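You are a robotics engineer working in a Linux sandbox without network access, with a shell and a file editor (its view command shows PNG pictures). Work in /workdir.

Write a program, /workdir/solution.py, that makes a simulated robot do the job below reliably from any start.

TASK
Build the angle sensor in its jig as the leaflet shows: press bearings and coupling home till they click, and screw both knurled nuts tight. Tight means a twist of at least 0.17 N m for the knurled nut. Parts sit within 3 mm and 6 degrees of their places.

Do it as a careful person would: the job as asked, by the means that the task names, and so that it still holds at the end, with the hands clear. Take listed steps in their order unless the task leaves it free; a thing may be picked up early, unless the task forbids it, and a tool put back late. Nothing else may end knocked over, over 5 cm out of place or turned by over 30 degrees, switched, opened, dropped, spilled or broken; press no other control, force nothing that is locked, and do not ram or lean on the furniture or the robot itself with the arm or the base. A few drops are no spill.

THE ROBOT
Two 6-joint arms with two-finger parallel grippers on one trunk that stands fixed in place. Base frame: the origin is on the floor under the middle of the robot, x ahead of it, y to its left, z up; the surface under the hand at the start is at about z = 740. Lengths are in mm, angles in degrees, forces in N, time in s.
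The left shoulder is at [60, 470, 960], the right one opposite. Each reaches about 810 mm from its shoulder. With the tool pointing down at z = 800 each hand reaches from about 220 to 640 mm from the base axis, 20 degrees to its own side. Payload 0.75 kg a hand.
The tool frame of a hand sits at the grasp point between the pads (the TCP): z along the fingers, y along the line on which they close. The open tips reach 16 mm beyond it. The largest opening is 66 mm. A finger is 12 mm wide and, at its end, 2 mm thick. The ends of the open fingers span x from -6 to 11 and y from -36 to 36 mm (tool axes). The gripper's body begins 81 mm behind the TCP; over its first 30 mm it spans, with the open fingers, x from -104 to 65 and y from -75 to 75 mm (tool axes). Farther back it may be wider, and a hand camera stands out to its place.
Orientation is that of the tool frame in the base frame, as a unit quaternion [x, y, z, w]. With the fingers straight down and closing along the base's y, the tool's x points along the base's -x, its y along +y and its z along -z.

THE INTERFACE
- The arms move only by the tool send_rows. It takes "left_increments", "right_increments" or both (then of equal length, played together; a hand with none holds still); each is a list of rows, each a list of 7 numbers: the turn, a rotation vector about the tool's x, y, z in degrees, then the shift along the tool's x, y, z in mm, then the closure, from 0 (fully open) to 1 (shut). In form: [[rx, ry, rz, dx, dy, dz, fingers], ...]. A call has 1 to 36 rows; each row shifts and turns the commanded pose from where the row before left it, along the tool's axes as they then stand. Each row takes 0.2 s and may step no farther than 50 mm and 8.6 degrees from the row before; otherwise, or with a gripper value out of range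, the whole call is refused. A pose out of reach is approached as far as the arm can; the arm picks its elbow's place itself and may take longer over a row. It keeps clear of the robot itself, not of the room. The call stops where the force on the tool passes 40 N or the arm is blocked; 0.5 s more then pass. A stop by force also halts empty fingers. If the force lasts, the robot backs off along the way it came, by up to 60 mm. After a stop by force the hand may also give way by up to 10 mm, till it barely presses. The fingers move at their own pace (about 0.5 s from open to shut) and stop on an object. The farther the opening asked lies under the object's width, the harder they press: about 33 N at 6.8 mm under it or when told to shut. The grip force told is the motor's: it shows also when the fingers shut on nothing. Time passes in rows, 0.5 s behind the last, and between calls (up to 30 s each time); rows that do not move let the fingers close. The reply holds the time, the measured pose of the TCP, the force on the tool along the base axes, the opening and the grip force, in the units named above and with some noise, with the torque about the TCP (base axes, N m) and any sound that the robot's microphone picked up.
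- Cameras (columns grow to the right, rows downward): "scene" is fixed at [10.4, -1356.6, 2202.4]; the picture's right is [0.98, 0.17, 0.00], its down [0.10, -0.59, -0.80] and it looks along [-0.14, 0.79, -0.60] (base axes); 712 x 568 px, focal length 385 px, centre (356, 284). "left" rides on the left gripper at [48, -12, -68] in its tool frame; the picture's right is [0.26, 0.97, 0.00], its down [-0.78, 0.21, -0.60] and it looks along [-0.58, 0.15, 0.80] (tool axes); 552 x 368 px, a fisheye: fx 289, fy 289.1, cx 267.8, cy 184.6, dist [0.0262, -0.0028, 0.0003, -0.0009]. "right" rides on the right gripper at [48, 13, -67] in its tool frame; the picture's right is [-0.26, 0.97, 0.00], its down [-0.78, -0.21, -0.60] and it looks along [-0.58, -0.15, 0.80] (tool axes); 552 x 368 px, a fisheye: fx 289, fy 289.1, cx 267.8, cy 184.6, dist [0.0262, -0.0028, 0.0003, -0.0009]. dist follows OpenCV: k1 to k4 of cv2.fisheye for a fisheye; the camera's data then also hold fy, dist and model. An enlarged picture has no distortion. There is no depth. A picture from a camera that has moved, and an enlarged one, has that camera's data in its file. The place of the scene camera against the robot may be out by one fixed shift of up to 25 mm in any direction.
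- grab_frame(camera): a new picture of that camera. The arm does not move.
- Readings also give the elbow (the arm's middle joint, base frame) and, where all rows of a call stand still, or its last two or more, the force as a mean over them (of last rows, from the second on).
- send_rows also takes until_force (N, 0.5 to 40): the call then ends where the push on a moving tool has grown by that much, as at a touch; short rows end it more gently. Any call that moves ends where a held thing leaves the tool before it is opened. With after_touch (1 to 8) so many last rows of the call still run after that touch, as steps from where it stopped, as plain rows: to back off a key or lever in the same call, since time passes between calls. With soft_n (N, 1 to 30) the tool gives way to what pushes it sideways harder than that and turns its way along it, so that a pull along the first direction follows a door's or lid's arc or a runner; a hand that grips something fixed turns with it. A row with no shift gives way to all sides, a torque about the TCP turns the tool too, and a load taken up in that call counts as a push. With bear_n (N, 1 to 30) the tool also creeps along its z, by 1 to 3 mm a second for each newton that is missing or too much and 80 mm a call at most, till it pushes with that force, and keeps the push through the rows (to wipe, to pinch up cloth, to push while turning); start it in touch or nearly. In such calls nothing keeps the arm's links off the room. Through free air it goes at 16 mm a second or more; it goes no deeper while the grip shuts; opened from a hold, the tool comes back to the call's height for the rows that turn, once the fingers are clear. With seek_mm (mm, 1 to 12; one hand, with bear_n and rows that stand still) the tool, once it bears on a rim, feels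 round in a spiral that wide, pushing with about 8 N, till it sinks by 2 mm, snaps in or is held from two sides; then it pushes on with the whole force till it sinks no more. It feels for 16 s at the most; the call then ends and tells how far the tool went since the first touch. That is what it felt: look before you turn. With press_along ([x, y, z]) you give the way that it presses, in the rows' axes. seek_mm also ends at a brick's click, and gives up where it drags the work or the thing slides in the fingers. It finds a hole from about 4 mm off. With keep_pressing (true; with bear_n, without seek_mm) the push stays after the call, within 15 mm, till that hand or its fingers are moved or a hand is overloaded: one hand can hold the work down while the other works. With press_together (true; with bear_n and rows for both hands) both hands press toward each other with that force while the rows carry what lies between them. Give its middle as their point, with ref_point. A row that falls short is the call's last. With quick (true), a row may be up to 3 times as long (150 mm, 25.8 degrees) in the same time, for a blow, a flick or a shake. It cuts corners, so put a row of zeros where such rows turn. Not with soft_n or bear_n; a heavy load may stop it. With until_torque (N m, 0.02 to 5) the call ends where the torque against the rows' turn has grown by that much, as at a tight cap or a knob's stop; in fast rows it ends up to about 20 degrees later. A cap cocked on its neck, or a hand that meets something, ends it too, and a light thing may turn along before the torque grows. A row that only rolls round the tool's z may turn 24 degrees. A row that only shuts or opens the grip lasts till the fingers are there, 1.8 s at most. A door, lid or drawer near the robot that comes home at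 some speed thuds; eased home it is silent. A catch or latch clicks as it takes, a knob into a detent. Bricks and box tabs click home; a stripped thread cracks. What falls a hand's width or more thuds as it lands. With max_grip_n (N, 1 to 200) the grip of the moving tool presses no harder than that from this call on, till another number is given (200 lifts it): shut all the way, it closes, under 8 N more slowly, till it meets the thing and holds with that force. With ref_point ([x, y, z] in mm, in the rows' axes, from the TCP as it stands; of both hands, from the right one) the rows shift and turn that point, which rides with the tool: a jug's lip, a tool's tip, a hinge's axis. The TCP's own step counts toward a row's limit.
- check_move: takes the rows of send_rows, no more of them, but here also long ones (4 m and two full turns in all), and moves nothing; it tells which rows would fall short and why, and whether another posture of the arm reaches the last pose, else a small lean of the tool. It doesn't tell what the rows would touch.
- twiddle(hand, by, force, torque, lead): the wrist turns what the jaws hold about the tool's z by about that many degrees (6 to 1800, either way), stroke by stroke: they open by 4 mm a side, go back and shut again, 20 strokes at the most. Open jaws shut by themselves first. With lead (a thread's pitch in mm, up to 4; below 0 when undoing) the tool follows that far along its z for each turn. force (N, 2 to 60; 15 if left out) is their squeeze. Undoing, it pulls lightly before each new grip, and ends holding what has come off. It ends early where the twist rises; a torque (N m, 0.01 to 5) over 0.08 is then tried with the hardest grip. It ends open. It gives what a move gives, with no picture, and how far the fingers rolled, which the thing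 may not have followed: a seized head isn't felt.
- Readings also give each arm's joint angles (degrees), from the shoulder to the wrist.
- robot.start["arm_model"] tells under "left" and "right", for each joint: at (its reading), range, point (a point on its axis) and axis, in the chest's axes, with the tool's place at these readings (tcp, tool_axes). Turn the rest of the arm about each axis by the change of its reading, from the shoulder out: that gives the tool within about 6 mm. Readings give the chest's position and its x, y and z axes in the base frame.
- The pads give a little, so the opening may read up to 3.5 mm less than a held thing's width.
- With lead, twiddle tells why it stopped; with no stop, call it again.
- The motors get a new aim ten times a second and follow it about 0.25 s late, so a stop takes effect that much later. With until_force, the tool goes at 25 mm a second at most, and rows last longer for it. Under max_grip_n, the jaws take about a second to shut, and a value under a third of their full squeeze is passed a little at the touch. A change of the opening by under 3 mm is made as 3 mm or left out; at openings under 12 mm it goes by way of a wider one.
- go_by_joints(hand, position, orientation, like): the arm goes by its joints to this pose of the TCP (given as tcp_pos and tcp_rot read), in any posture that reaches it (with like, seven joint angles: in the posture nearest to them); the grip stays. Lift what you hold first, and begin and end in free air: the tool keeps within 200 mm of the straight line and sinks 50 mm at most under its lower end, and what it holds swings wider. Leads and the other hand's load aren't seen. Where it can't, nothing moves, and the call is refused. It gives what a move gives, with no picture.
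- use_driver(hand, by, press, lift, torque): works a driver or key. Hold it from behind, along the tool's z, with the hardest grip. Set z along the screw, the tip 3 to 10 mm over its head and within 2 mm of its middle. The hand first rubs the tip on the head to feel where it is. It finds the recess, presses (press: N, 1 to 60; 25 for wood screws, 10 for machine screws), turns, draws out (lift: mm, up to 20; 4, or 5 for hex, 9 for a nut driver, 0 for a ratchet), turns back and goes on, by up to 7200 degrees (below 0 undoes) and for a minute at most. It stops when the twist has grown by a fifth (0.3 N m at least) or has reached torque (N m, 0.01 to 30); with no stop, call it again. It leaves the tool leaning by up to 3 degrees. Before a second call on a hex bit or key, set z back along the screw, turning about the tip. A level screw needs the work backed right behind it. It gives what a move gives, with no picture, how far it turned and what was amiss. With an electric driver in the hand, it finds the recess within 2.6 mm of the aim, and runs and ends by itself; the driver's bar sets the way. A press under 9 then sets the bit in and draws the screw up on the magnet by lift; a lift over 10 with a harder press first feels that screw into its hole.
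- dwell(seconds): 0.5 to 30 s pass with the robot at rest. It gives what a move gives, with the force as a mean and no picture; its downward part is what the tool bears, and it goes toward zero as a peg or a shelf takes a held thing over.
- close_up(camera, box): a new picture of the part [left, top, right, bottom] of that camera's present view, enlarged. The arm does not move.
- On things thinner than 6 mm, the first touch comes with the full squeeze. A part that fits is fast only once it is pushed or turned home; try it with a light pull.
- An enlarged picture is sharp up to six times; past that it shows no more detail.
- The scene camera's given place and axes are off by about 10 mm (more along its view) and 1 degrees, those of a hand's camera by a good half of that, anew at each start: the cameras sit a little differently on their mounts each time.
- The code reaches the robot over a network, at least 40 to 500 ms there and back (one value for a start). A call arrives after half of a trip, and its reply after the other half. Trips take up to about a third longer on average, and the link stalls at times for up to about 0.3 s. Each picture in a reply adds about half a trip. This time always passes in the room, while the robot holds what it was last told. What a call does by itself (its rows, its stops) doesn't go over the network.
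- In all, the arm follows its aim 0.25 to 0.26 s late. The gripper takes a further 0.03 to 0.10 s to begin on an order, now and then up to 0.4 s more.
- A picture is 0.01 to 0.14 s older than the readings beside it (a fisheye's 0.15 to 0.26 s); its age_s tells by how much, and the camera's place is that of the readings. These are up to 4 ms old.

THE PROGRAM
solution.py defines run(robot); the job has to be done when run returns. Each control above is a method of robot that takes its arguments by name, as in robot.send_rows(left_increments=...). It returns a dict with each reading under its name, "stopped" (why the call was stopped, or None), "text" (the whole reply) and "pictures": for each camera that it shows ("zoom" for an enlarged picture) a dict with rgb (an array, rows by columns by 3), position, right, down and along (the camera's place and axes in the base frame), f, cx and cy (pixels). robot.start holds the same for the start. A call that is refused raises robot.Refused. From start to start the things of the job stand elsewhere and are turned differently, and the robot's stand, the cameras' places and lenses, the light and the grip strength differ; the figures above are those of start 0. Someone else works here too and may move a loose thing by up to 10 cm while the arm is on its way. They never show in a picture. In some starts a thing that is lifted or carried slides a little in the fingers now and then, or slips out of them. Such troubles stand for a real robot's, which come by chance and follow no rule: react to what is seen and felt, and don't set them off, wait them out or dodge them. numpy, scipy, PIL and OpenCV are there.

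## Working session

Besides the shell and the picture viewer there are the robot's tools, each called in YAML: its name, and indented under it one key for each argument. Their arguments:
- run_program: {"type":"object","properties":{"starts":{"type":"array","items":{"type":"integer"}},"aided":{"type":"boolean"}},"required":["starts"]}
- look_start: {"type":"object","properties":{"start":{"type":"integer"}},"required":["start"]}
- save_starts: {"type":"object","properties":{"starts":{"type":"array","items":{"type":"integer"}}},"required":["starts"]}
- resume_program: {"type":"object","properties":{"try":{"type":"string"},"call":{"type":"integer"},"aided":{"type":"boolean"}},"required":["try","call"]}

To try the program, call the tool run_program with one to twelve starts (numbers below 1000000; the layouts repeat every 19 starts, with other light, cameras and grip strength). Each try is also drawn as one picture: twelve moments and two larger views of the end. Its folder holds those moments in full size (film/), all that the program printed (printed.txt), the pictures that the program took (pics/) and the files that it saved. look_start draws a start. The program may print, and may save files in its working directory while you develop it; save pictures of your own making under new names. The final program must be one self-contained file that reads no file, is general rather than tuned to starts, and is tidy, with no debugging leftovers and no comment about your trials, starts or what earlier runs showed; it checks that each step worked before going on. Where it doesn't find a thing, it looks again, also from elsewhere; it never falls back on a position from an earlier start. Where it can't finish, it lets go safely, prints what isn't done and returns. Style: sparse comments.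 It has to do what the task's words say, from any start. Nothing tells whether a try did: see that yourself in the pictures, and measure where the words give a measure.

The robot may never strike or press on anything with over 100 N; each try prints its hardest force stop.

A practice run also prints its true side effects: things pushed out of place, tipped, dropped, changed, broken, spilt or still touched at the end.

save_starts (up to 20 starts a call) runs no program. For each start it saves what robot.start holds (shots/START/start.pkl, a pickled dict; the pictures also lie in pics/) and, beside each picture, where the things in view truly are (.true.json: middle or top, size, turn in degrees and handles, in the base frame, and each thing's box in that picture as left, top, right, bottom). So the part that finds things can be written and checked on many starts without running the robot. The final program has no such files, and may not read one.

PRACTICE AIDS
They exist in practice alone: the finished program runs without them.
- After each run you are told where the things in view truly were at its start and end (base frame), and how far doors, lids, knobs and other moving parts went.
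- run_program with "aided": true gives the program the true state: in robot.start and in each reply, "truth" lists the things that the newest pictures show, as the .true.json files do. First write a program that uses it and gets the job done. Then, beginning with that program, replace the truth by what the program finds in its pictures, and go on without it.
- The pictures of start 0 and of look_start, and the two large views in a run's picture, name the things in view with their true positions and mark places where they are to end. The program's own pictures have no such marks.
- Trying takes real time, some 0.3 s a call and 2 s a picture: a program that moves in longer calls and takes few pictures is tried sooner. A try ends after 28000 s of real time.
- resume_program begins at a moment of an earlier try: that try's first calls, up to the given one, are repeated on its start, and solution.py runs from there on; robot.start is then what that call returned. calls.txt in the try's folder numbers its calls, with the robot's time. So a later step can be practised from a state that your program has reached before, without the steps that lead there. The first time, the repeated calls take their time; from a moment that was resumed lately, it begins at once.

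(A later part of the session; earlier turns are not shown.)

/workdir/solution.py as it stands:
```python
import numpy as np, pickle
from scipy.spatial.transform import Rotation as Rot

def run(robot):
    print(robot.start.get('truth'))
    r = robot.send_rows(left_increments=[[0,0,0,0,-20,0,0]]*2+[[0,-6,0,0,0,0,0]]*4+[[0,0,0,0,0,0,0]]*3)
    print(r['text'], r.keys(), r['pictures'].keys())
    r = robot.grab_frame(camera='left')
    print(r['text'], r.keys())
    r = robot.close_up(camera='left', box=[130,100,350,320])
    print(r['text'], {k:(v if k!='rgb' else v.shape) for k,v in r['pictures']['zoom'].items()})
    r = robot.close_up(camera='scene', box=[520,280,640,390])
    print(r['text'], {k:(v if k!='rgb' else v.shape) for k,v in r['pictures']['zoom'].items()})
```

View /workdir/runs/002_start0/film.png

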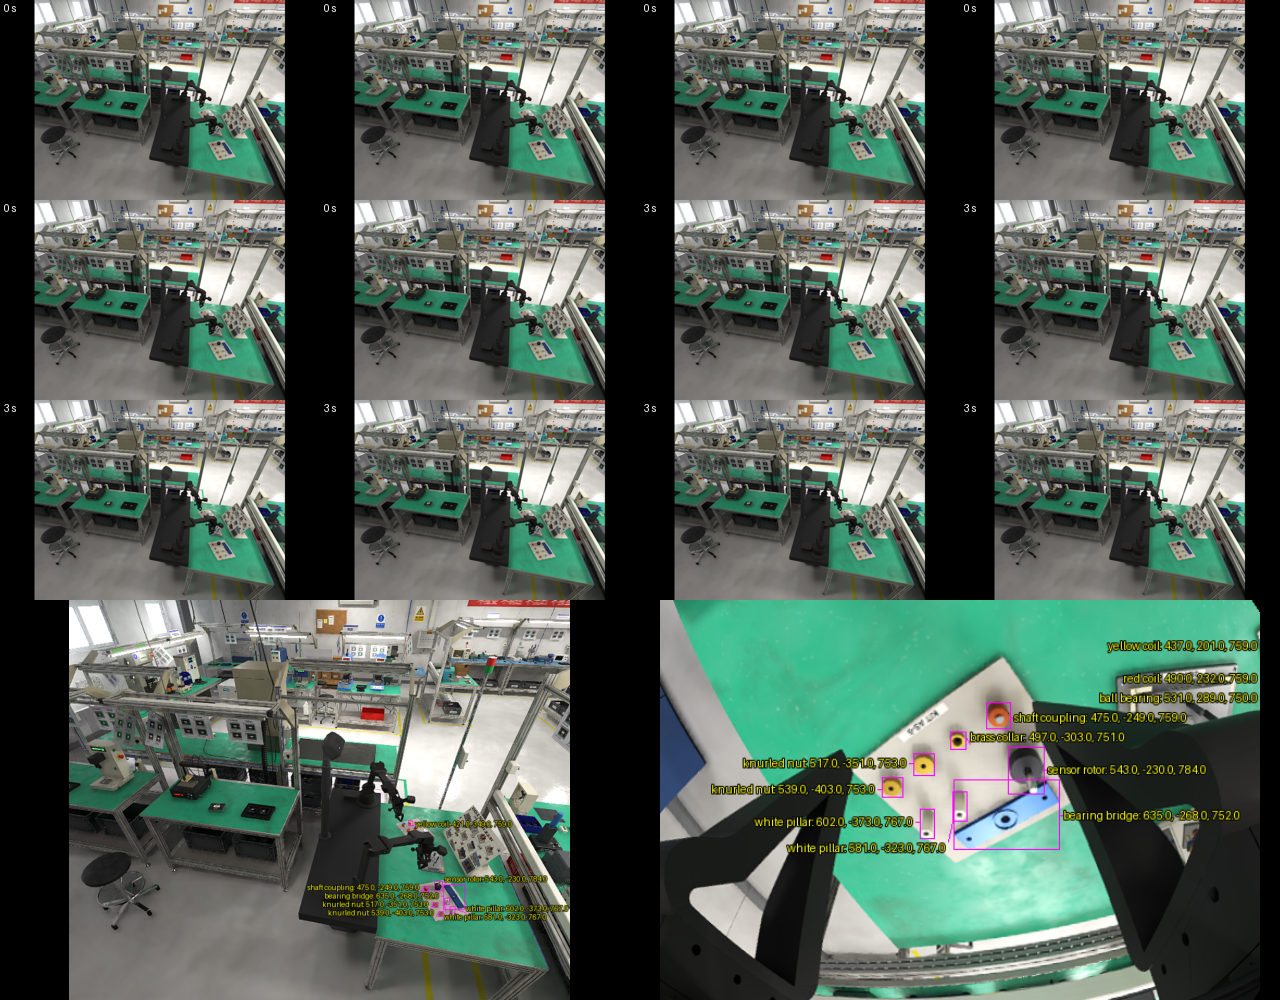

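```bash
cd /workdir; cat > lay.py <<'EOF'
import json,pickle,numpy as np
def things(s):
    T={}
    for c in ['scene','left','right']:
        for x in json.load(open(f'shots/{s}/pics/000_{c}.true.json'))['things']:
            T[(x['name'],tuple(x['centre']))]=x
    return list(T.values())
if __name__=='__main__':
  for side in (1,-1):
    for s in range(19):
        T=[x for x in things(s) if x['centre'][1]*side>50]
        ref=[x for x in T if x['name']==('sensor rotor' if side<0 else 'red coil')]
        if not ref: continue
        yaw=np.radians(ref[0]['yaw']+90); R=np.array([[np.cos(yaw),-np.sin(yaw)],[np.sin(yaw),np.cos(yaw)]])
        if side>0: c=np.mean([x['centre'][:2] for x in T if 'coil' in x['name'] and 'holder' not in x['name']],0)
        else: c=np.array(ref[0]['centre'][:2])
        L=sorted([(x['name'][:3]+x['name'].split()[1][:1],*np.round(R.T@(np.array(x['centre'][:2])-c)).astype(int).tolist()) for x in T],key=lambda a:(a[0],a[2]))
        print(s,c.round(),ref[0]['yaw'],set(x['yaw']-ref[0]['yaw'] for x in T),' '.join(f'{a}({b},{c})' for a,b,c in L))
EOF
python3 lay.py
```

```text
0 [429. 275.] -60.0 {0.0} balb(95,-39) bluc(31,0) bluc(-31,68) redc(31,-68) redc(-31,0) yelc(-30,-68) yelc(30,68)
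1 [434. 237.] -88.0 {0.0} balb(95,-40) balb(94,40) bluc(31,0) bluc(-31,68) redc(31,-68) redc(-31,0) yelc(-31,-68) yelc(31,68)
2 [553. 280.] -87.0 {0.0} balb(95,-40) balb(95,40) bluc(31,0) bluc(-31,68) redc(31,-68) redc(-31,0) yelc(-31,-68) yelc(31,68)
3 [579. 313.] -123.0 {0.0} balb(95,-40) balb(95,40) bluc(31,0) bluc(-31,68) redc(31,-68) redc(-31,0) yelc(-31,-68) yelc(31,68)
4 [598. 275.] -78.0 {0.0} balb(95,-41) balb(95,39) bluc(31,0) bluc(-30,68) redc(31,-68) redc(-31,1) yelc(-32,-68) yelc(32,68)
5 [593. 281.] -72.0 {0.0} balb(95,-40) balb(95,40) bluc(31,-1) bluc(-32,68) redc(31,-68) redc(-31,0) yelc(-31,-68) yelc(30,68)
6 [518. 243.] -103.0 {0.0} balb(88,-27) balb(89,53) bluc(25,13) redc(25,-54) redc(-37,14) yelc(-38,-54) yelc(25,81)
7 [569. 300.] -69.0 {0.0} balb(95,-39) balb(95,40) bluc(31,0) bluc(-31,68) redc(31,-68) redc(-31,0) yelc(-31,-68) yelc(30,68)
8 [420. 284.] -103.0 {0.0} balb(111,-22) bluc(-16,85) coih(43,17) redc(46,-51) redc(-16,17) yelc(-15,-51)
9 [480. 264.] -100.0 {0.0} balb(95,-41) balb(95,40) bluc(31,0) bluc(-31,68) redc(31,-68) redc(-31,0) yelc(-31,-68) yelc(31,68)
10 [426. 242.] -101.0 {0.0} balb(110,-22) balb(110,57) bluc(-15,85) redc(47,-51) redc(-15,17) yelc(-16,-51)
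11 [553. 321.] -98.0 {0.0} balb(95,-41) balb(96,39) bluc(31,0) bluc(-31,69) redc(31,-68) redc(-31,0) yelc(-32,-68) yelc(32,68)
12 [483. 242.] -86.0 {0.0} balb(95,-41) balb(95,40) bluc(31,0) bluc(-31,67) redc(31,-68) redc(-31,0) yelc(-31,-68) yelc(31,68)
13 [573. 284.] -95.0 {0.0} balb(89,-27) balb(90,54) bluc(25,14) redc(25,-54) redc(-37,14) yelc(-37,-55) yelc(25,81)
14 [467. 296.] -76.0 {0.0} balb(95,-41) bluc(32,0) bluc(-31,68) redc(30,-68) redc(-31,0) yelc(-32,-68) yelc(32,68)
15 [526. 258.] -93.0 {0.0} balb(102,-26) balb(101,54) bluc(38,14) bluc(-25,82) redc(37,-54) redc(-25,14) yelc(-25,-55)
16 [582. 273.] -77.0 {0.0} balb(111,22) bluc(-15,51) redc(-16,-17) yelc(-16,-85) yelc(46,51)
17 [520. 305.] -63.0 {0.0} balb(95,-40) balb(95,40) bluc(31,0) bluc(-31,68) redc(31,-68) redc(-31,0) yelc(-31,-68) yelc(31,67)
18 [453. 250.] -64.0 {0.0} balb(101,-25) bluc(37,14) bluc(-25,82) redc(37,-54) redc(-25,14) yelc(-24,-54)
0 [ 543. -230.] -68.0 {0.0} beab(71,-70) brac(-70,-50) knun(-69,-159) knun(-69,-102) rotp(-5,-70) senr(0,0) shac(-70,8) whip(1,-155) whip(0,-100)
1 [ 519. -235.] -88.0 {0.0} beab(70,-69) brac(-70,-51) knun(-70,-159) knun(-70,-103) senr(0,0) shac(-71,7) whip(1,-155) whip(1,-100)
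2 [ 485. -217.] -76.0 {0.0} beab(70,-70) brac(-69,-51) knun(-69,-158) knun(-70,-102) senr(0,0) shac(-69,8) whip(0,-156) whip(1,-100)
3 [ 503. -208.] -90.0 {0.0} beab(69,-70) brac(-70,-49) knun(-71,-157) knun(-71,-101) senr(0,0) shac(-70,9) whip(-1,-155) whip(-1,-100)
4 [ 595. -228.] -114.0 {0.0} beab(70,-69) brac(-69,-51) knun(-70,-158) knun(-69,-102) senr(0,0) shac(-70,8) whip(1,-155) whip(1,-100)
5 [ 527. -212.] -105.0 {0.0} beab(70,-70) brac(-70,-50) knun(-71,-158) knun(-71,-102) senr(0,0) shac(-70,8) whip(-1,-156) whip(-1,-101)
6 [ 617. -213.] -103.0 {0.0} beab(70,-70) brac(-70,-49) knun(-71,-157) knun(-70,-101) rotp(-5,-70) senr(0,0) shac(-70,9) whip(0,-154) whip(-1,-100)
7 [ 485. -206.] -73.0 {0.0} beab(71,-70) brac(-70,-51) knun(-68,-159) knun(-69,-102) senr(0,0) shac(-70,8) whip(1,-155) whip(1,-100)
8 [ 596. -246.] -92.0 {0.0} beab(69,-70) brac(-70,-49) knun(-71,-158) knun(-70,-102) rotp(-6,-69) senr(0,0) shac(-70,9) whip(-1,-154) whip(-1,-99)
9 [ 610. -222.] -80.0 {0.0} beab(70,-70) brac(-71,-50) knun(-71,-158) knun(-71,-102) senr(0,0) shac(-70,8) whip(-1,-155) whip(0,-100)
10 [ 509. -234.] -99.0 {0.0} beab(70,-70) brac(-70,-51) knun(-70,-158) knun(-70,-102) rotp(-5,-71) senr(0,0) shac(-70,8) whip(0,-155) whip(0,-100)
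11 [ 647. -213.] -102.0 {0.0} beab(70,-70) brac(-70,-51) knun(-69,-159) knun(-70,-103) senr(0,0) shac(-70,8) whip(0,-155) whip(0,-100)
12 [ 630. -209.] -96.0 {0.0} beab(70,-70) brac(-70,-51) knun(-70,-158) knun(-70,-102) senr(0,0) shac(-70,8) whip(0,-155) whip(-1,-100)
13 [ 515. -202.] -86.0 {0.0} beab(70,-70) brac(-70,-49) knun(-70,-157) knun(-70,-101) rotp(-5,-70) senr(0,0) shac(-70,9) whip(-1,-154) whip(0,-99)
14 [ 634. -201.] -103.0 {0.0} beab(70,-69) brac(-70,-50) knun(-69,-158) knun(-69,-102) senr(0,0) shac(-70,9) whip(1,-155) whip(0,-99)
15 [ 551. -240.] -84.0 {0.0} beab(70,-70) brac(-71,-50) knun(-70,-158) knun(-70,-102) senr(0,0) shac(-71,8) whip(0,-155) whip(0,-100)
16 [ 508. -206.] -118.0 {0.0} beab(70,-70) brac(-70,-50) knun(-70,-157) knun(-70,-102) rotp(-6,-70) senr(0,0) shac(-70,8) whip(0,-155) whip(0,-100)
17 [ 566. -259.] -91.0 {0.0} beab(69,-70) brac(-71,-49) knun(-71,-157) knun(-71,-101) senr(0,0) shac(-70,9) whip(-1,-155) whip(-1,-100)
18 [ 477. -236.] -90.0 {0.0} beab(69,-71) brac(-71,-50) knun(-71,-158) knun(-71,-102) rotp(-6,-70) senr(0,0) shac(-70,8) whip(-1,-155) whip(-1,-100)
```

```bash
cd /workdir; cat > exlib.py <<'EOF'
import numpy as np, pickle, time
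from scipy.spatial.transform import Rotation as Rot
np.set_printoptions(precision=2,suppress=True,linewidth=160)
DOWN=np.diag([-1.,1,-1])
def down(yaw=0,pitch=0,roll=0):
    return Rot.from_euler('z',yaw,degrees=True).as_matrix()@DOWN@Rot.from_euler('yx',[pitch,roll],degrees=True).as_matrix()
class Ex:
    def __init__(s,robot):
        s.r=robot; s.log=[]; s.last=robot.start
        s.cmd={h:(np.array(robot.start[h+'_tcp_pos']),Rot.from_quat(robot.start[h+'_tcp_rot']).as_matrix()) for h in('left','right')}
        s.g={'left':0,'right':0}
        s.log.append(('start',{},{k:v for k,v in robot.start.items()},dict(s.cmd)))
    def call(s,name,**kw):
        t=time.time()
        r=getattr(s.r,name)(**kw)
        if 'left_tcp_pos' in r: s.last=r
        r['real']=time.time()-t
        s.log.append((name,kw,r,dict(s.cmd)))
        return r
    def meas(s,h):
        return np.array(s.last[h+'_tcp_pos']),Rot.from_quat(s.last[h+'_tcp_rot']).as_matrix()
    def rows(s,h,p,R,g=None,step=25,astep=6,hold=2):
        p0,R0=s.cmd[h]; p=np.array(p,float)
        if g is not None: s.g[h]=g
        rv=Rot.from_matrix(R0.T@R).as_rotvec(degrees=True)
        n=max(1,int(np.ceil(max(np.linalg.norm(p-p0)/step,np.linalg.norm(rv)/astep))))
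        out=[];Rc=R0
        for i in range(n):
            out.append([*(rv/n),*(Rc.T@(p-p0)/n),s.g[h]]); Rc=Rc@Rot.from_rotvec(rv/n,degrees=True).as_matrix()
        out+=[[0,0,0,0,0,0,s.g[h]]]*hold
        s.cmd[h]=(p,R)
        return [[float(x) for x in r] for r in out]
    def go(s,h,p,R=None,g=None,step=25,astep=6,hold=2,**kw):
        if R is None: R=s.cmd[h][1]
        rows=s.rows(h,p,R,g,step,astep,hold)
        for i in range(0,len(rows),36):
            r=s.call('send_rows',**{h+'_increments':rows[i:i+36]},**kw)
        s.show(h); return r
    def show(s,h):
        pm,Rm=s.meas(h); p,R=s.cmd[h]; r=s.last
        print(h,'t',r['clock'],'cmd',p,'err',pm-p,'rot',Rot.from_matrix(Rm@R.T).as_rotvec(degrees=True),'F',r[h+'_contact_force'],'w',r[h+'_grip_width'],r[h+'_gripper_force'],r['stopped'],'real %.1f'%r.get('real',0))
    def grab(s,h): return s.call('grab_frame',camera=h)
    def zoom(s,h,box): return s.call('close_up',camera=h,box=box)
    def save(s): pickle.dump(s.log,open('log.pkl','wb'))
EOF
cat > ex1.py <<'EOF'
def run(robot):
    e=Ex(robot)
    try:
        h='left'
        e.go(h,[450,40,950],down()); e.grab(h)
        e.go(h,[450,40,950],down())
        e.go(h,[520,0,900],down()); e.grab(h)
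        e.go(h,[540,0,870],down()); e.grab(h); e.zoom(h,[100,20,440,300])
        e.go(h,[540,0,870],down(),g=1,hold=5); e.grab(h); e.zoom(h,[200,80,340,220])
        e.go(h,[540,0,870],down(),g=.5,hold=5); e.grab(h)
        e.go(h,[480,0,850],down(0,-30),g=0,hold=5); e.grab(h); e.zoom(h,[150,50,350,250])
        for k in range(8):
            e.go(h,[480+k,0,850],down(0,-30))
        for k in range(8):
            e.go(h,[487-k,0,850],down(0,-30))
        e.go(h,[440,200,900],down(0,0)); 
        e.go(h,[500,280,850],down(30,0)); e.grab(h); e.zoom(h,[130,20,400,250])
        h='right'
        e.go(h,[540,-300,900],down(20,0)); e.grab(h); e.zoom(h,[130,20,400,250])
        e.go(h,[490,-260,850],down(20,-20)); e.grab(h); e.zoom(h,[170,20,420,250])
    finally:
        e.save()
EOF
cat exlib.py ex1.py > solution.py
```

```text
(no output)
```

run_program:
  starts: [0]
  aided: true

```text
start 0: the program ran to its end; ended at 43 s after 42 calls; force stops 0; side effects: none; picture: runs/003_start0/film.png
truly, at the start (base frame, mm): red coil middle [402.0, 259.0, 759.0], turned -60.0 degrees; yellow coil middle [421.0, 349.0, 759.0], turned -60.0 degrees; blue coil middle [368.0, 318.0, 759.0], turned -60.0 degrees; red coil middle [490.0, 232.0, 759.0], turned -60.0 degrees; yellow coil middle [437.0, 201.0, 759.0], turned -60.0 degrees; blue coil middle [456.0, 291.0, 759.0], turned -60.0 degrees; sensor rotor middle [543.0, -230.0, 784.0], turned -68.0 degrees; brass collar middle [497.0, -303.0, 751.0], turned -68.0 degrees; bearing bridge middle [635.0, -268.0, 752.0], turned -68.0 degrees; white pillar middle [581.0, -323.0, 767.0], turned -68.0 degrees; white pillar middle [602.0, -373.0, 767.0], turned -68.0 degrees; knurled nut middle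 [517.0, -351.0, 753.0], turned -68.0 degrees; ball bearing middle [531.0, 289.0, 750.0], turned -60.0 degrees; knurled nut middle [539.0, -403.0, 753.0], turned -68.0 degrees; shaft coupling middle [475.0, -249.0, 759.0], turned -68.0 degrees; rotor parts holder middle [565.0, -297.0, 748.0], turned -68.0 degrees
truly, at the end (base frame, mm): red coil middle [402.0, 259.0, 759.0], turned -60.0 degrees; yellow coil middle [421.0, 349.0, 759.0], turned -60.0 degrees; blue coil middle [368.0, 318.0, 759.0], turned -60.0 degrees; red coil middle [490.0, 232.0, 759.0], turned -60.0 degrees; yellow coil middle [437.0, 201.0, 759.0], turned -60.0 degrees; blue coil middle [456.0, 291.0, 759.0], turned -60.0 degrees; sensor rotor middle [543.0, -230.0, 784.0], turned -68.0 degrees; brass collar middle [497.0, -303.0, 751.0], turned -68.0 degrees; bearing bridge middle [635.0, -268.0, 752.0], turned -68.0 degrees; white pillar middle [581.0, -323.0, 767.0], turned -68.0 degrees; white pillar middle [602.0, -373.0, 767.0], turned -68.0 degrees; ball bearing middle [491.0, 357.0, 750.0], turned -60.0 degrees; knurled nut middle [517.0, -351.0, 753.0], turned -68.0 degrees; ball bearing middle [531.0, 289.0, 750.0], turned -60.0 degrees; knurled nut middle [539.0, -403.0, 753.0], turned -68.0 degrees; shaft coupling middle [475.0, -249.0, 759.0], turned -68.0 degrees
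.2] w 65.9 0.0 None real 1.1
left t 14.7 cmd [480.   0. 850.] err [-95.   45.6  59.9] rot [1.58 0.93 0.3 ] F [2.4, -5.3, -1.6] w 65.9 0.1 None real 0.5
left t 15.9 cmd [481.   0. 850.] err [-96.   45.6  60.2] rot [1.58 0.93 0.3 ] F [1.1, -3.5, -0.4] w 65.9 0.1 None real 0.5
left t 17.1 cmd [482.   0. 850.] err [-96.9  45.5  60.8] rot [1.47 0.93 0.27] F [1.5, -2.6, -1.1] w 65.9 0.0 None real 0.7
left t 18.3 cmd [483.   0. 850.] err [-97.9  45.4  61.1] rot [1.47 0.93 0.27] F [1.5, -2.2, -1.2] w 65.9 0.1 None real 0.5
left t 19.6 cmd [484.   0. 850.] err [-97.6  45.8  61.7] rot [1.47 0.82 0.27] F [-0.7, 1.3, -2.4] w 65.9 0.1 None real 0.6
left t 20.8 cmd [485.   0. 850.] err [-97.6  45.7  62.5] rot [1.39 0.68 0.13] F [-0.6, 1.4, -2.3] w 65.9 0.1 None real 0.5
left t 22.0 cmd [486.   0. 850.] err [-96.3  44.1  66.1] rot [0.92 0.45 0.13] F [-0.7, 1.8, -1.1] w 65.9 0.0 None real 0.5
left t 23.2 cmd [487.   0. 850.] err [-96.9  44.2  66.5] rot [0.92 0.45 0.13] F [-0.2, -0.9, -1.0] w 65.9 0.1 None real 0.7
left t 24.4 cmd [487.   0. 850.] err [-96.9  44.3  66.5] rot [0.89 0.45 0.24] F [-0.4, -0.1, 0.1] w 65.9 0.0 None real 0.5
left t 25.6 cmd [486.   0. 850.] err [-95.8  44.3  66.7] rot [0.89 0.45 0.24] F [-0.5, -1.0, -0.2] w 65.9 0.0 None real 0.5
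left t 26.9 cmd [485.   0. 850.] err [-94.8  44.2  66.9] rot [0.89 0.45 0.24] F [0.4, -1.4, -1.6] w 65.9 0.0 None real 0.5
left t 28.1 cmd [484.   0. 850.] err [-94.1  44.7  66.3] rot [0.86 0.45 0.35] F [3.1, -4.5, -1.1] w 65.9 0.0 None real 0.5
left t 29.2 cmd [483.   0. 850.] err [-94.4  43.9  66.4] rot [0.89 0.45 0.24] F [2.1, -3.2, -0.2] w 65.9 0.1 None real 0.7
left t 30.4 cmd [482.   0. 850.] err [-93.7  44.2  66. ] rot [0.89 0.45 0.24] F [2.5, -4.8, 0.0] w 65.9 0.1 None real 0.5
left t 31.6 cmd [481.   0. 850.] err [-94.1  44.7  64.4] rot [1.   0.57 0.27] F [2.4, -4.7, -0.4] w 65.9 0.0 None real 0.5
left t 32.8 cmd [480.   0. 850.] err [-94.6  43.8  64.7] rot [1.   0.57 0.27] F [2.8, -4.5, -0.4] w 65.9 0.1 None real 0.5
left t 35.6 cmd [440. 200. 900.] err [-94.   42.   64.9] rot [0.   0.46 0.11] F [2.5, -3.1, 0.0] w 65.9 0.1 None real 1.1
left t 37.7 cmd [500. 280. 850.] err [-96.4  40.2  78.7] rot [-0.86 -0.35 -0.34] F [-0.1, -0.7, 2.6] w 65.9 0.1 None real 1.0
right t 40.5 cmd [ 540. -300.  900.] err [-2.7  2.9  0.9] rot [ 0.25 -0.07 -0.19] F [-5.5, -1.4, -0.4] w 65.9 0.2 None real 1.0
right t 42.6 cmd [ 490. -260.  850.] err [-2.  -2.  -9.4] rot [-0.48  1.45 -0.15] F [5.0, 2.8, -1.0] w 65.9 0.1 None real 0.7
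```

```bash
cd /workdir; head -8 runs/003_start0/printed.txt; ls runs/003_start0; python3 -c "
import pickle
L=pickle.load(open('runs/003_start0/log.pkl','rb'))
for i in (1,3,4): print(L[i][2]['text'][:700]); print([k for k in L[i][2] if 'left' in k])
print([(l[0],round(l[2].get('real',0),1)) for l in L if l[0]!='send_rows'])
"
```

```text
left t 2.5 cmd [450.  40. 950.] err [-7.1  2.   6.1] rot [-0.46 -0.23  0.23] F [-2.0, 4.0, -0.8] w 65.9 0.0 None real 1.0
left t 3.9 cmd [450.  40. 950.] err [-6.9  1.9  6. ] rot [-0.46 -0.23  0.23] F [-2.2, 1.8, -0.4] w 65.9 0.1 None real 0.5
left t 4.9 cmd [520.   0. 900.] err [-76.5  42.8  55.8] rot [-0.46 -0.23  0.23] F [-1.4, 1.0, 0.1] w 65.9 0.0 None real 0.4
left t 6.0 cmd [540.   0. 870.] err [-92.9  44.   77.9] rot [-0.11  0.11  0.23] F [-1.4, 1.9, 0.8] w 65.9 0.0 None real 0.5
left t 8.2 cmd [540.   0. 870.] err [-91.6  43.4  77.7] rot [-0.34 -0.11 -0.11] F [-1.7, 2.4, -0.2] w 0.0 26.4 None real 0.8
left t 10.5 cmd [540.   0. 870.] err [-91.5  43.1  76.4] rot [-0.34 -0.11 -0.11] F [0.3, 0.0, 0.8] w 32.9 0.1 None real 0.8
left t 13.3 cmd [480.   0. 850.] err [-94.8  45.6  59.7] rot [1.58 0.93 0.3 ] F [2.3, -6.3, -0.2] w 65.9 0.0 None real 1.1
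left t 14.7 cmd [480.   0. 850.] err [-95.   45.6  59.9] rot [1.58 0.93 0.3 ] F [2.4, -5.3, -1.6] w 65.9 0.1 None real 0.5
calls.txt
film
film.png
log.pkl
pics
printed.txt
solution.py
clock: 2.5
left_tcp_pos: [442.9, 42.0, 956.1]
left_tcp_rot: [-0.002, 1.0, -0.004, 0.002]
left_contact_force: [-2.0, 4.0, -0.8]
left_torque: [-0.06, -0.11, 0.05]
left_grip_width: 65.9
left_gripper_force: 0.0
left_joint angles: [48.2, 57.4, 0.0, 16.3, 0.1, 106.0, 48.4]
left_elbow: [250.1, 258.0, 1072.1]
left hand out of reach, approached as far as the arm can: row 9 (row 9: the arm is stretched; short by 10.0 mm and 0.0 degrees)
right_tcp_pos: [378.8, -280.2, 1010.3]
right_tcp_rot: [0.0, 1.0, -0.003, -0.004]
right_contact_force: [-0.8, 0.1, -0.3]
right_torque: [-0.05, 0.03, 0.01]
right_grip_width: 65.9
right_gripper_force: 0.0
right_joint angles: [30.8, 3.3, 0.0, 95.6, 0.0, 81.8, 30.7]
right_e
['left_tcp_pos', 'left_tcp_rot', 'left_contact_force', 'left_torque', 'left_grip_width', 'left_gripper_force', 'left_joint angles', 'left_elbow', 'left hand out of reach, approached as far as the arm can', "left joints allow a turn about the tool's z of"]
clock: 3.9
left_tcp_pos: [443.1, 41.9, 956.0]
left_tcp_rot: [-0.002, 1.0, -0.004, 0.002]
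left_contact_force: [-2.2, 1.8, -0.4]
left_mean force: [-2.81, 2.89, -0.31]
left_torque: [-0.08, -0.09, 0.04]
left_grip_width: 65.9
left_gripper_force: 0.1
left_joint angles: [48.1, 57.6, 0.0, 15.8, 0.1, 106.2, 48.4]
left_elbow: [249.9, 258.0, 1069.9]
right_tcp_pos: [378.8, -280.2, 1010.2]
right_tcp_rot: [0.0, 1.0, -0.003, -0.004]
right_contact_force: [0.5, -0.4, 0.5]
right_mean force: [0.39, 0.22, 0.42]
right_torque: [-0.08, 0.06, -0.02]
right_grip_width: 65.9
right_gripper_force: 0.0
right_joint angles: [30.8, 3.3, 0.0, 95.6, 0.0, 81.8, 30.7]
right_elbow: [126.1, -431.1, 1256.0]
left joints allow a tur
['left_tcp_pos', 'left_tcp_rot', 'left_contact_force', 'left_mean force', 'left_torque', 'left_grip_width', 'left_gripper_force', 'left_joint angles', 'left_elbow', "left joints allow a turn about the tool's z of"]
clock: 4.9
left_tcp_pos: [443.5, 42.8, 955.8]
left_tcp_rot: [-0.002, 1.0, -0.004, 0.002]
left_contact_force: [-1.4, 1.0, 0.1]
left_torque: [0.07, 0.0, 0.02]
left_grip_width: 65.9
left_gripper_force: 0.0
left_joint angles: [48.0, 57.7, 0.0, 15.8, 0.1, 106.2, 48.3]
left_elbow: [251.1, 257.9, 1070.1]
left hand out of reach, approached as far as the arm can: row 1 (row 1: the arm is stretched; short by 23.0 mm and 0.0 degrees)
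right_tcp_pos: [378.8, -280.2, 1010.2]
right_tcp_rot: [0.0, 1.0, -0.003, -0.004]
right_contact_force: [1.5, 1.2, 0.1]
right_torque: [-0.08, 0.01, 0.03]
right_grip_width: 65.9
right_gripper_force: 0.1
right_joint angles: [30.8, 3.3, 0.0, 95.6, 0.0, 81.8, 30.7]
right_elbow: 
['left_tcp_pos', 'left_tcp_rot', 'left_contact_force', 'left_torque', 'left_grip_width', 'left_gripper_force', 'left_joint angles', 'left_elbow', 'left hand out of reach, approached as far as the arm can', "left joints allow a turn about the tool's z of"]
[('start', 0), ('grab_frame', 1.1), ('grab_frame', 0.8), ('grab_frame', 0.7), ('close_up', 0.7), ('grab_frame', 0.7), ('close_up', 0.7), ('grab_frame', 0.8), ('grab_frame', 0.8), ('close_up', 0.7), ('grab_frame', 0.8), ('close_up', 0.6), ('grab_frame', 0.7), ('close_up', 0.7), ('grab_frame', 0.7), ('close_up', 0.7)]
```

```bash
cd /workdir; cat > mont.py <<'EOF'
import sys,glob
from PIL import Image,ImageDraw
def mont(fs,out,cols=3,w=552,h=None):
    ims=[Image.open(f).convert('RGB') if isinstance(f,str) else Image.fromarray(f) for f in fs]
    ims=[i.resize((w,int(i.height*w/i.width)),Image.LANCZOS) if i.width!=w else i for i in ims]
    if h: ims=[i.resize((int(i.width*h/i.height),h),Image.LANCZOS) if i.height>h else i for i in ims]
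    rows=[ims[i:i+cols] for i in range(0,len(ims),cols)]
    W=Image.new('RGB',(w*cols,sum(max(i.height for i in r) for r in rows))); y=0;k=0
    for r in rows:
        for j,i in enumerate(r):
            W.paste(i,(j*w,y))
            ImageDraw.Draw(W).text((j*w+3,y+3),fs[k].split('/')[-1] if isinstance(fs[k],str) else str(k),fill=(255,0,255)); k+=1
        y+=max(i.height for i in r)
    W.save(out)
if __name__=='__main__':
    mont(sys.argv[3:],'pics/a.png',int(sys.argv[1]),int(sys.argv[2]))
EOF
ls runs/003_start0/pics/*.png | tr '\n' ' '; python3 mont.py 3 552 $(ls runs/003_start0/pics/*.png | grep -v 000_ | tail -n +3 | head -12)
```

```text
runs/003_start0/pics/000_left.png runs/003_start0/pics/000_right.png runs/003_start0/pics/000_scene.png runs/003_start0/pics/002_left.png runs/003_start0/pics/005_left.png runs/003_start0/pics/008_left.png runs/003_start0/pics/009_zoom.png runs/003_start0/pics/011_left.png runs/003_start0/pics/012_zoom.png runs/003_start0/pics/015_left.png runs/003_start0/pics/017_left.png runs/003_start0/pics/018_zoom.png runs/003_start0/pics/041_left.png runs/003_start0/pics/042_zoom.png runs/003_start0/pics/044_right.png runs/003_start0/pics/046_zoom.png runs/003_start0/pics/048_right.png runs/003_start0/pics/049_zoom.png 
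```

View /workdir/pics/a.png

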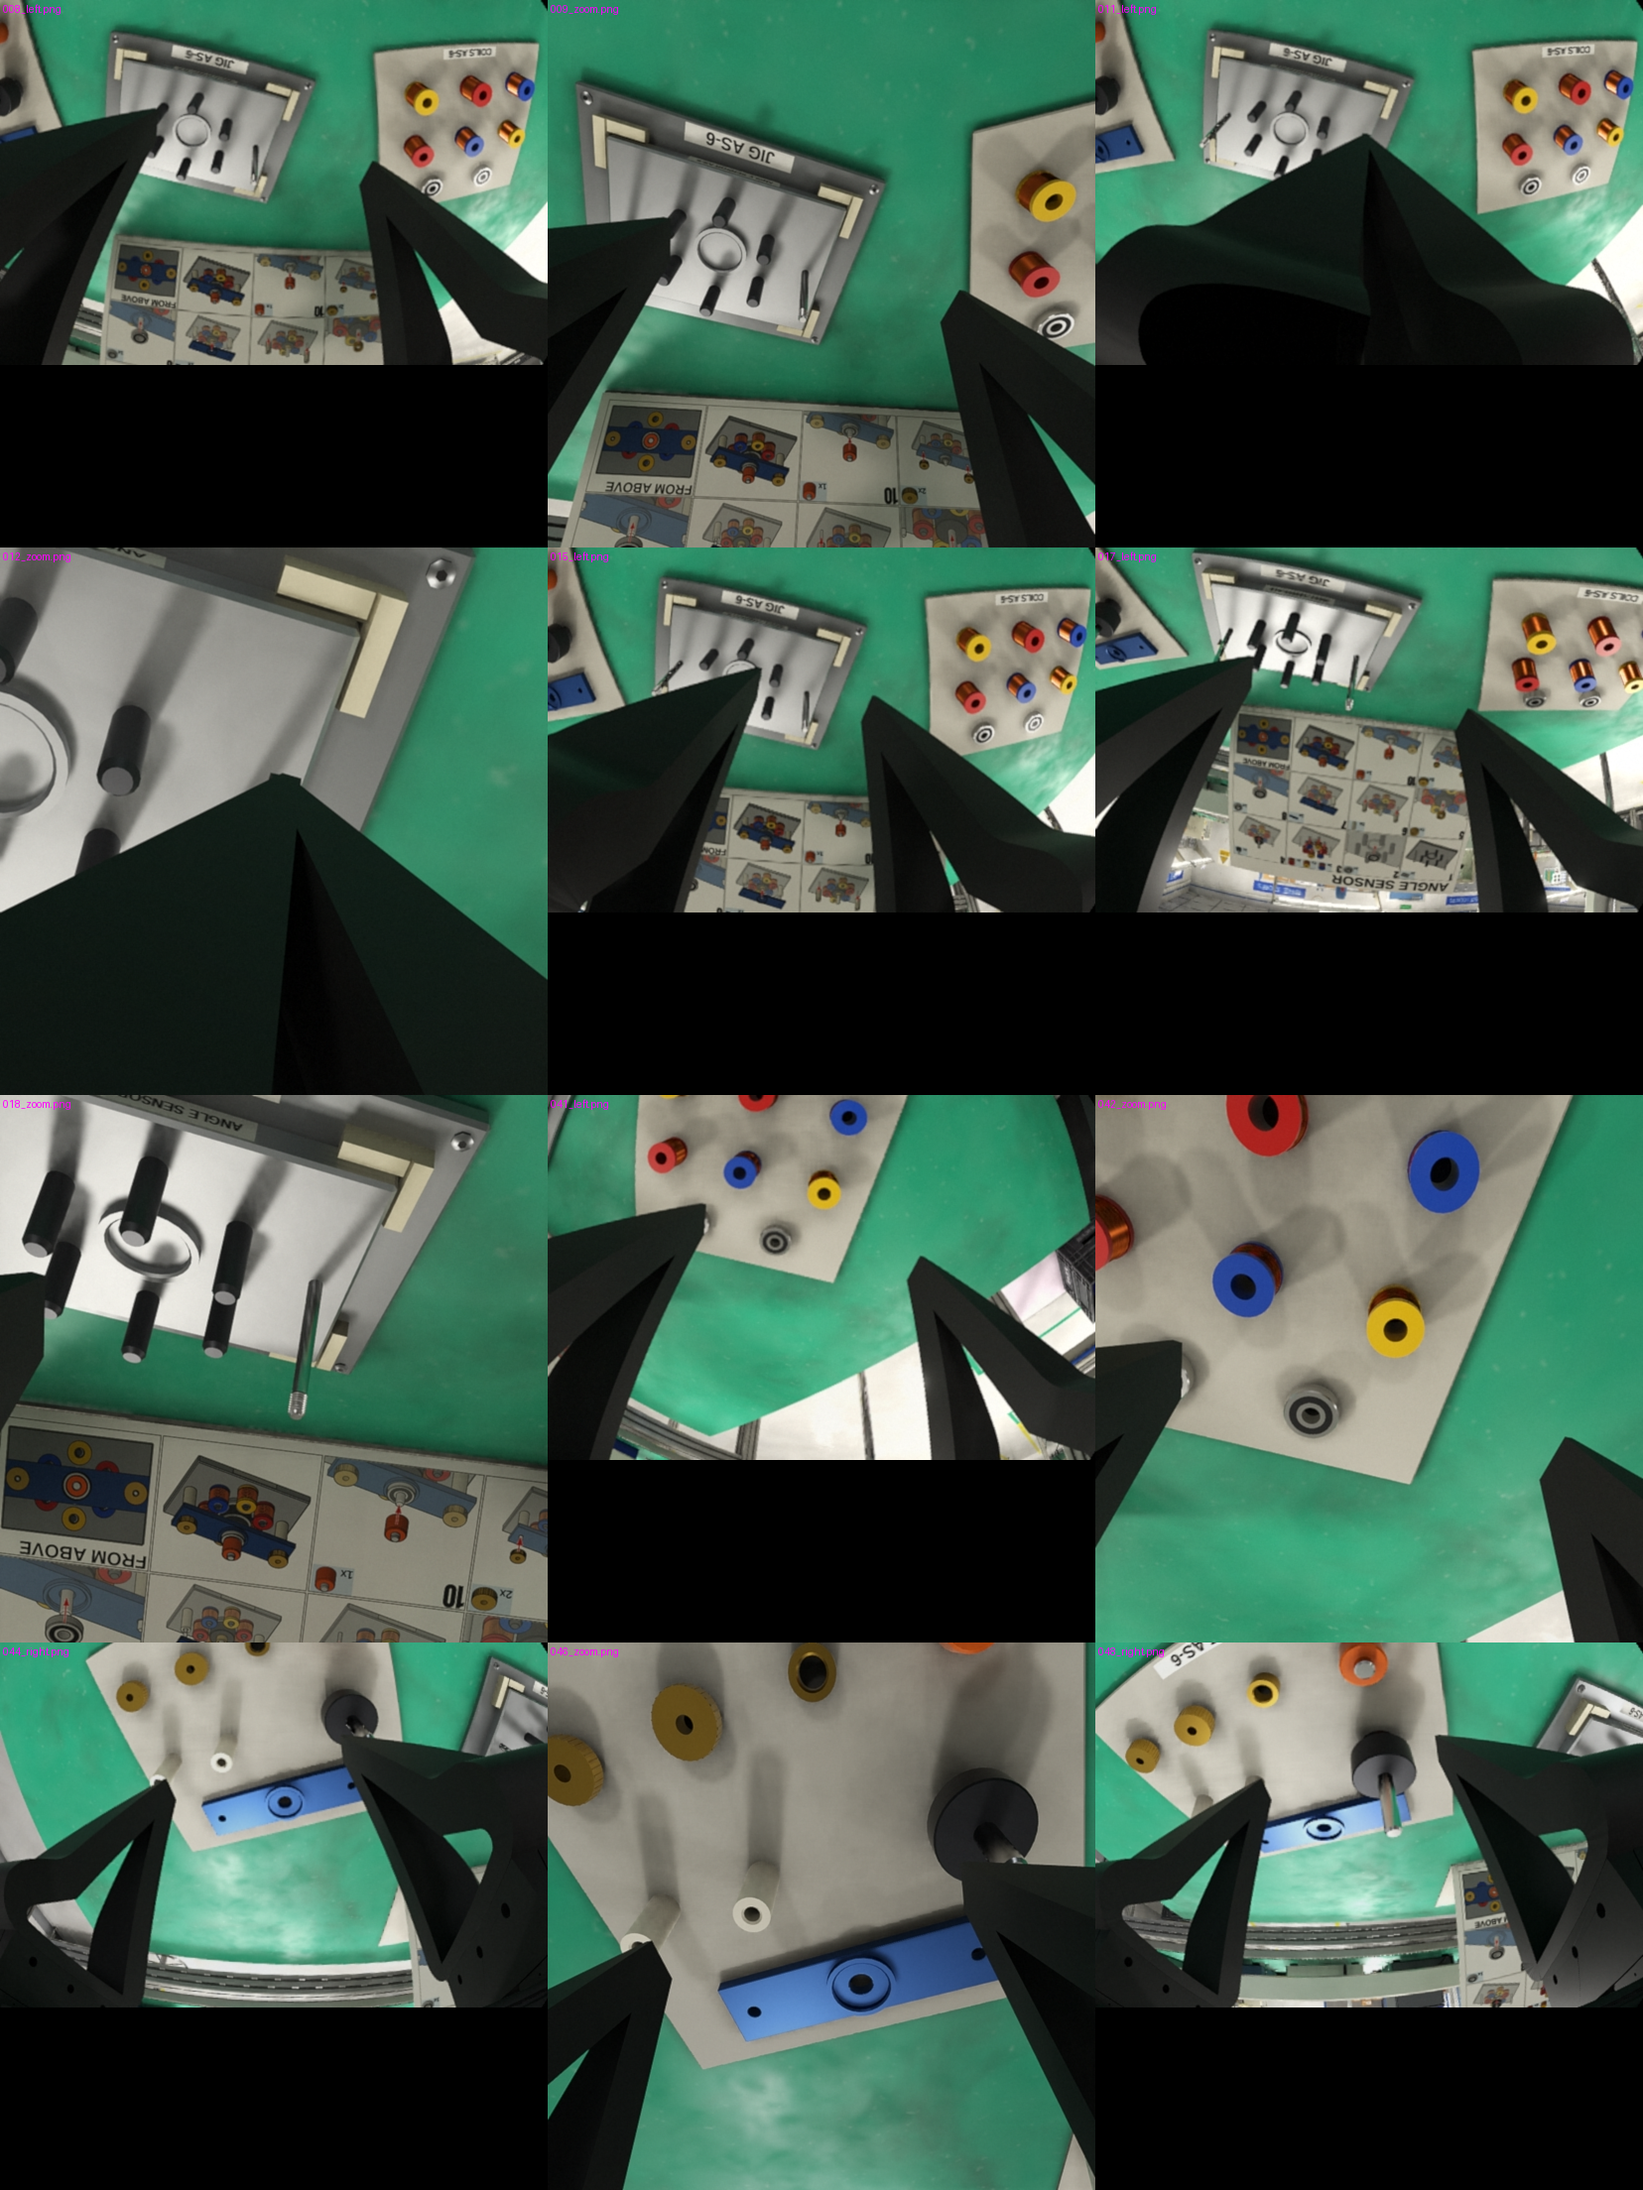

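```bash
cd /workdir; cat > kin.py <<'EOF'
import numpy as np
from scipy.spatial.transform import Rotation as Rot
def rot(v): return Rot.from_rotvec(v).as_matrix()
def pose(p,R):
    T=np.eye(4);T[:3,:3]=R;T[:3,3]=p;return T
class Kin:
    def __init__(s,start,h):
        m=start['arm_model'][h]; k=[0,1,3,4,5,6]
        s.at=np.radians(m['at'])[k]; s.pt=np.array(m['point'])[k]+[0,0,960]; s.ax=np.array(m['axis'])[k]
        s.ax/=np.linalg.norm(s.ax,axis=1)[:,None]
        s.rng=np.radians(m['range'])[k]
        s.T0=pose(np.array(m['tcp'])+[0,0,960],Rot.from_matrix(np.array(m['tool_axes']).T).as_matrix())
    def fk(s,q,full=False):
        T=np.eye(4);P=[];A=[]
        for p,a,d in zip(s.pt,s.ax,q-s.at):
            P.append(T[:3,:3]@p+T[:3,3]);A.append(T[:3,:3]@a)
            R=rot(a*d);T=T@pose(p-R@p,R)
        T=T@s.T0
        if not full: return T
        P=np.array(P);A=np.array(A)
        return T,np.vstack([np.cross(A,T[:3,3]-P).T,A.T]),P,A
    def ik(s,T,q):
        q=np.array(q,float)
        for i in range(60):
            F,J,_,_=s.fk(q,True)
            e=np.r_[T[:3,3]-F[:3,3],200*Rot.from_matrix(T[:3,:3]@F[:3,:3].T).as_rotvec()]
            if np.abs(e).max()<1e-3: break
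            J=J*np.array([1,1,1,200,200,200])[:,None]
            d=np.linalg.solve(J.T@J+np.eye(6),J.T@e); q+=d*min(1,.4/np.abs(d).max())
        return q,np.abs(e).max()
def joints(r,h): return np.radians(r[h+'_joint angles'])[[0,1,3,4,5,6]]
def tcp(r,h): return pose(r[h+'_tcp_pos'],Rot.from_quat(r[h+'_tcp_rot']).as_matrix())
def tool(p,az,tilt):
    # az: heading of the fingers, tilt from straight down
    return pose(p,Rot.from_euler('z',az,degrees=True).as_matrix()@np.diag([-1.,1,-1])@Rot.from_euler('y',-tilt,degrees=True).as_matrix())
EOF
python3 -c "
from kin import *
import pickle
np.set_printoptions(precision=2,suppress=True,linewidth=160)
L=pickle.load(open('runs/003_start0/log.pkl','rb'))
K={h:Kin(L[0][2],h) for h in('left','right')}
for l in L[::4]:
    r=l[2]
    if 'left_tcp_pos' in r:
        T=K['left'].fk(joints(r,'left')); M=tcp(r,'left')
        print(T[:3,3]-M[:3,3],Rot.from_matrix(T[:3,:3]@M[:3,:3].T).as_rotvec(degrees=True),np.degrees(joints(r,'left')))
q0=joints(L[0][2],'left')
for p in ([540,0,765],[571,-18,775],[540,65,813],[540,-65,813],[699,255,752]):
  az=np.degrees(np.arctan2(p[1]-470,p[0]-60))
  for t in (20,25,30,35,40,45,50):
    q,e=K['left'].ik(tool(p,az,t),q0); print(p,round(az),t,np.degrees(q),round(e,1))
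"

```

```text
[-0.12 -0.24  0.44] [-0.05 -0.1  -0.06] [ 60.6  18.2  62.    0.  100.4  60.5]
[ 0.5   0.36 -0.34] [0.17 0.05 0.09] [ 48.   57.7  15.8   0.1 106.2  48.3]
[0.59 0.42 0.04] [ 0.06 -0.06  0.03] [ 47.6  59.   15.    0.1 105.7  47.5]
[0.33 0.17 0.3 ] [-0.09 -0.08  0.04] [ 62.   30.6  79.3 -30.4  60.5  74.9]
[ 0.11  0.28 -0.56] [0.05 0.03 0.07] [ 61.6  30.6  78.5 -30.4  60.5  74.3]
[ 0.12  0.13 -0.  ] [ 0.06  0.03 -0.07] [ 61.6  30.5  78.6 -30.4  60.5  74.4]
[-0.1  -0.13 -0.29] [-0.06  0.07 -0.1 ] [ 62.1  30.4  79.1 -30.4  60.4  74.9]
[0.15 0.08 0.25] [-0.01  0.07  0.04] [ 23.2   7.6 106.4   0.7  65.5  52.7]
[540, 0, 765] -44 20 [44.39 74.57 21.11  0.   64.36 -0.05] 0.0
[540, 0, 765] -44 25 [44.39 66.18 39.41  0.   49.46 -0.05] 0.0
[540, 0, 765] -44 30 [44.39 62.04 49.47  0.01 38.53 -0.05] 0.0
[540, 0, 765] -44 35 [44.39 59.34 56.99  0.01 28.71 -0.06] 0.0
[540, 0, 765] -44 40 [44.39 57.57 62.99  0.01 19.48 -0.06] 0.0
[540, 0, 765] -44 45 [44.39 56.53 67.87  0.03 10.65 -0.07] 0.0
[540, 0, 765] -44 50 [44.39 56.1  71.83  0.15  2.12 -0.2 ] 0.0
[571, -18, 775] -44 20 [43.68 79.51  9.23  0.   71.27 -0.05] 30.7
[571, -18, 775] -44 25 [43.68 77.12 15.31  0.   62.61 -0.05] 17.7
[571, -18, 775] -44 30 [43.68 80.1  10.83  0.   59.11 -0.05] 1.4
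[571, -18, 775] -44 35 [43.68 68.9  35.34  0.01 40.81 -0.05] 0.0
[571, -18, 775] -44 40 [43.68 65.03 45.37  0.01 29.64 -0.05] 0.0
[571, -18, 775] -44 45 [43.68 62.8  52.43  0.01 19.82 -0.06] 0.0
[571, -18, 775] -44 50 [43.68 61.56 57.79  0.03 10.7  -0.07] 0.0
[540, 65, 813] -40 20 [40.15 52.72 55.46  0.   51.87 -0.05] 0.0
[540, 65, 813] -40 25 [40.15 49.51 63.13  0.   42.41 -0.05] 0.0
[540, 65, 813] -40 30 [40.15 47.06 69.62  0.01 33.36 -0.05] 0.0
[540, 65, 813] -40 35 [40.15 45.26 75.22  0.01 24.56 -0.06] 0.0
[540, 65, 813] -40 40 [40.15 44.03 80.08  0.02 15.94 -0.07] 0.0
[540, 65, 813] -40 45 [40.15 43.33 84.27  0.04  7.45 -0.09] 0.0
[540, 65, 813] -40 50 [40.15 43.14 87.83 -0.39 -0.93  0.34] 0.0
[540, -65, 813] -48 20 [48.1  81.86 -2.23  0.   80.39 -0.05] 35.6
[540, -65, 813] -48 25 [48.1  79.57  3.41  0.   72.05 -0.05] 25.8
[540, -65, 813] -48 30 [48.1  76.84 10.26  0.   62.94 -0.05] 18.3
[540, -65, 813] -48 35 [48.1  73.41 18.86  0.   52.77 -0.05] 0.0
[540, -65, 813] -48 40 [48.1  65.38 37.09  0.01 37.57 -0.05] 0.0
[540, -65, 813] -48 45 [48.1  61.96 46.34  0.01 26.75 -0.06] 0.0
[540, -65, 813] -48 50 [48.1  60.   52.95  0.02 17.1  -0.06] 0.0
[699, 255, 752] -19 20 [18.59 81.73  9.12  0.   69.19 -0.05] 1.4
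[699, 255, 752] -19 25 [18.59 68.58 37.09  0.   49.37 -0.05] 0.0
[699, 255, 752] -19 30 [18.59 64.22 47.67  0.01 38.16 -0.05] 0.0
[699, 255, 752] -19 35 [18.59 61.46 55.36  0.01 28.22 -0.06] 0.0
[699, 255, 752] -19 40 [18.59 59.68 61.43  0.01 18.94 -0.06] 0.0
[699, 255, 752] -19 45 [18.59 58.65 66.31  0.03 10.08 -0.08] 0.0
[699, 255, 752] -19 50 [18.59 58.26 70.23  0.21  1.55 -0.26] 0.0
```

```bash
cd /workdir; cat > ex2.py <<'EOF'
def run(robot):
    e=Ex(robot)
    def go(h,p,az,t,**k):
        T=tool(p,az,t); return e.go(h,p,T[:3,:3],**k)
    try:
        go('left',[400,120,900],0,0)
        go('right',[400,-100,960],80,53,hold=4); e.grab('right'); e.zoom('right',[120,20,440,340])
        go('left',[400,120,900],0,0,g=.6,hold=4); e.zoom('right',[200,40,380,220])
        go('left',[400,120,900],-90,0,hold=4);  e.zoom('right',[120,20,440,340]); e.zoom('right',[200,40,380,220])
        go('left',[400,120,900],-90,0,g=0,hold=4); e.zoom('right',[200,40,380,220])
        go('right',[400,-250,960],40,20)
        h='left'
        for p,az,t in (([480,60,900],-44,20),([520,20,860],-44,35),([540,0,845],-44,35),([490,0,850],-10,35),([540,40,860],-80,35),([470,70,830],-44,35)):
            go(h,p,az,t,hold=4); e.grab(h); e.zoom(h,[130,0,410,280])
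        go(h,[400,200,900],-44,20)
        h='right'
        for p,az,t in (([480,-60,900],44,20),([520,-20,860],44,35),([540,0,845],44,35),([490,0,850],10,35),([540,-40,860],80,35),([470,-70,830],44,35)):
            go(h,p,az,t,hold=4); e.grab(h); e.zoom(h,[130,0,410,280])
    finally:
        e.save()
EOF
cat kin.py exlib.py ex2.py > solution.py
```

```text
(no output)
```

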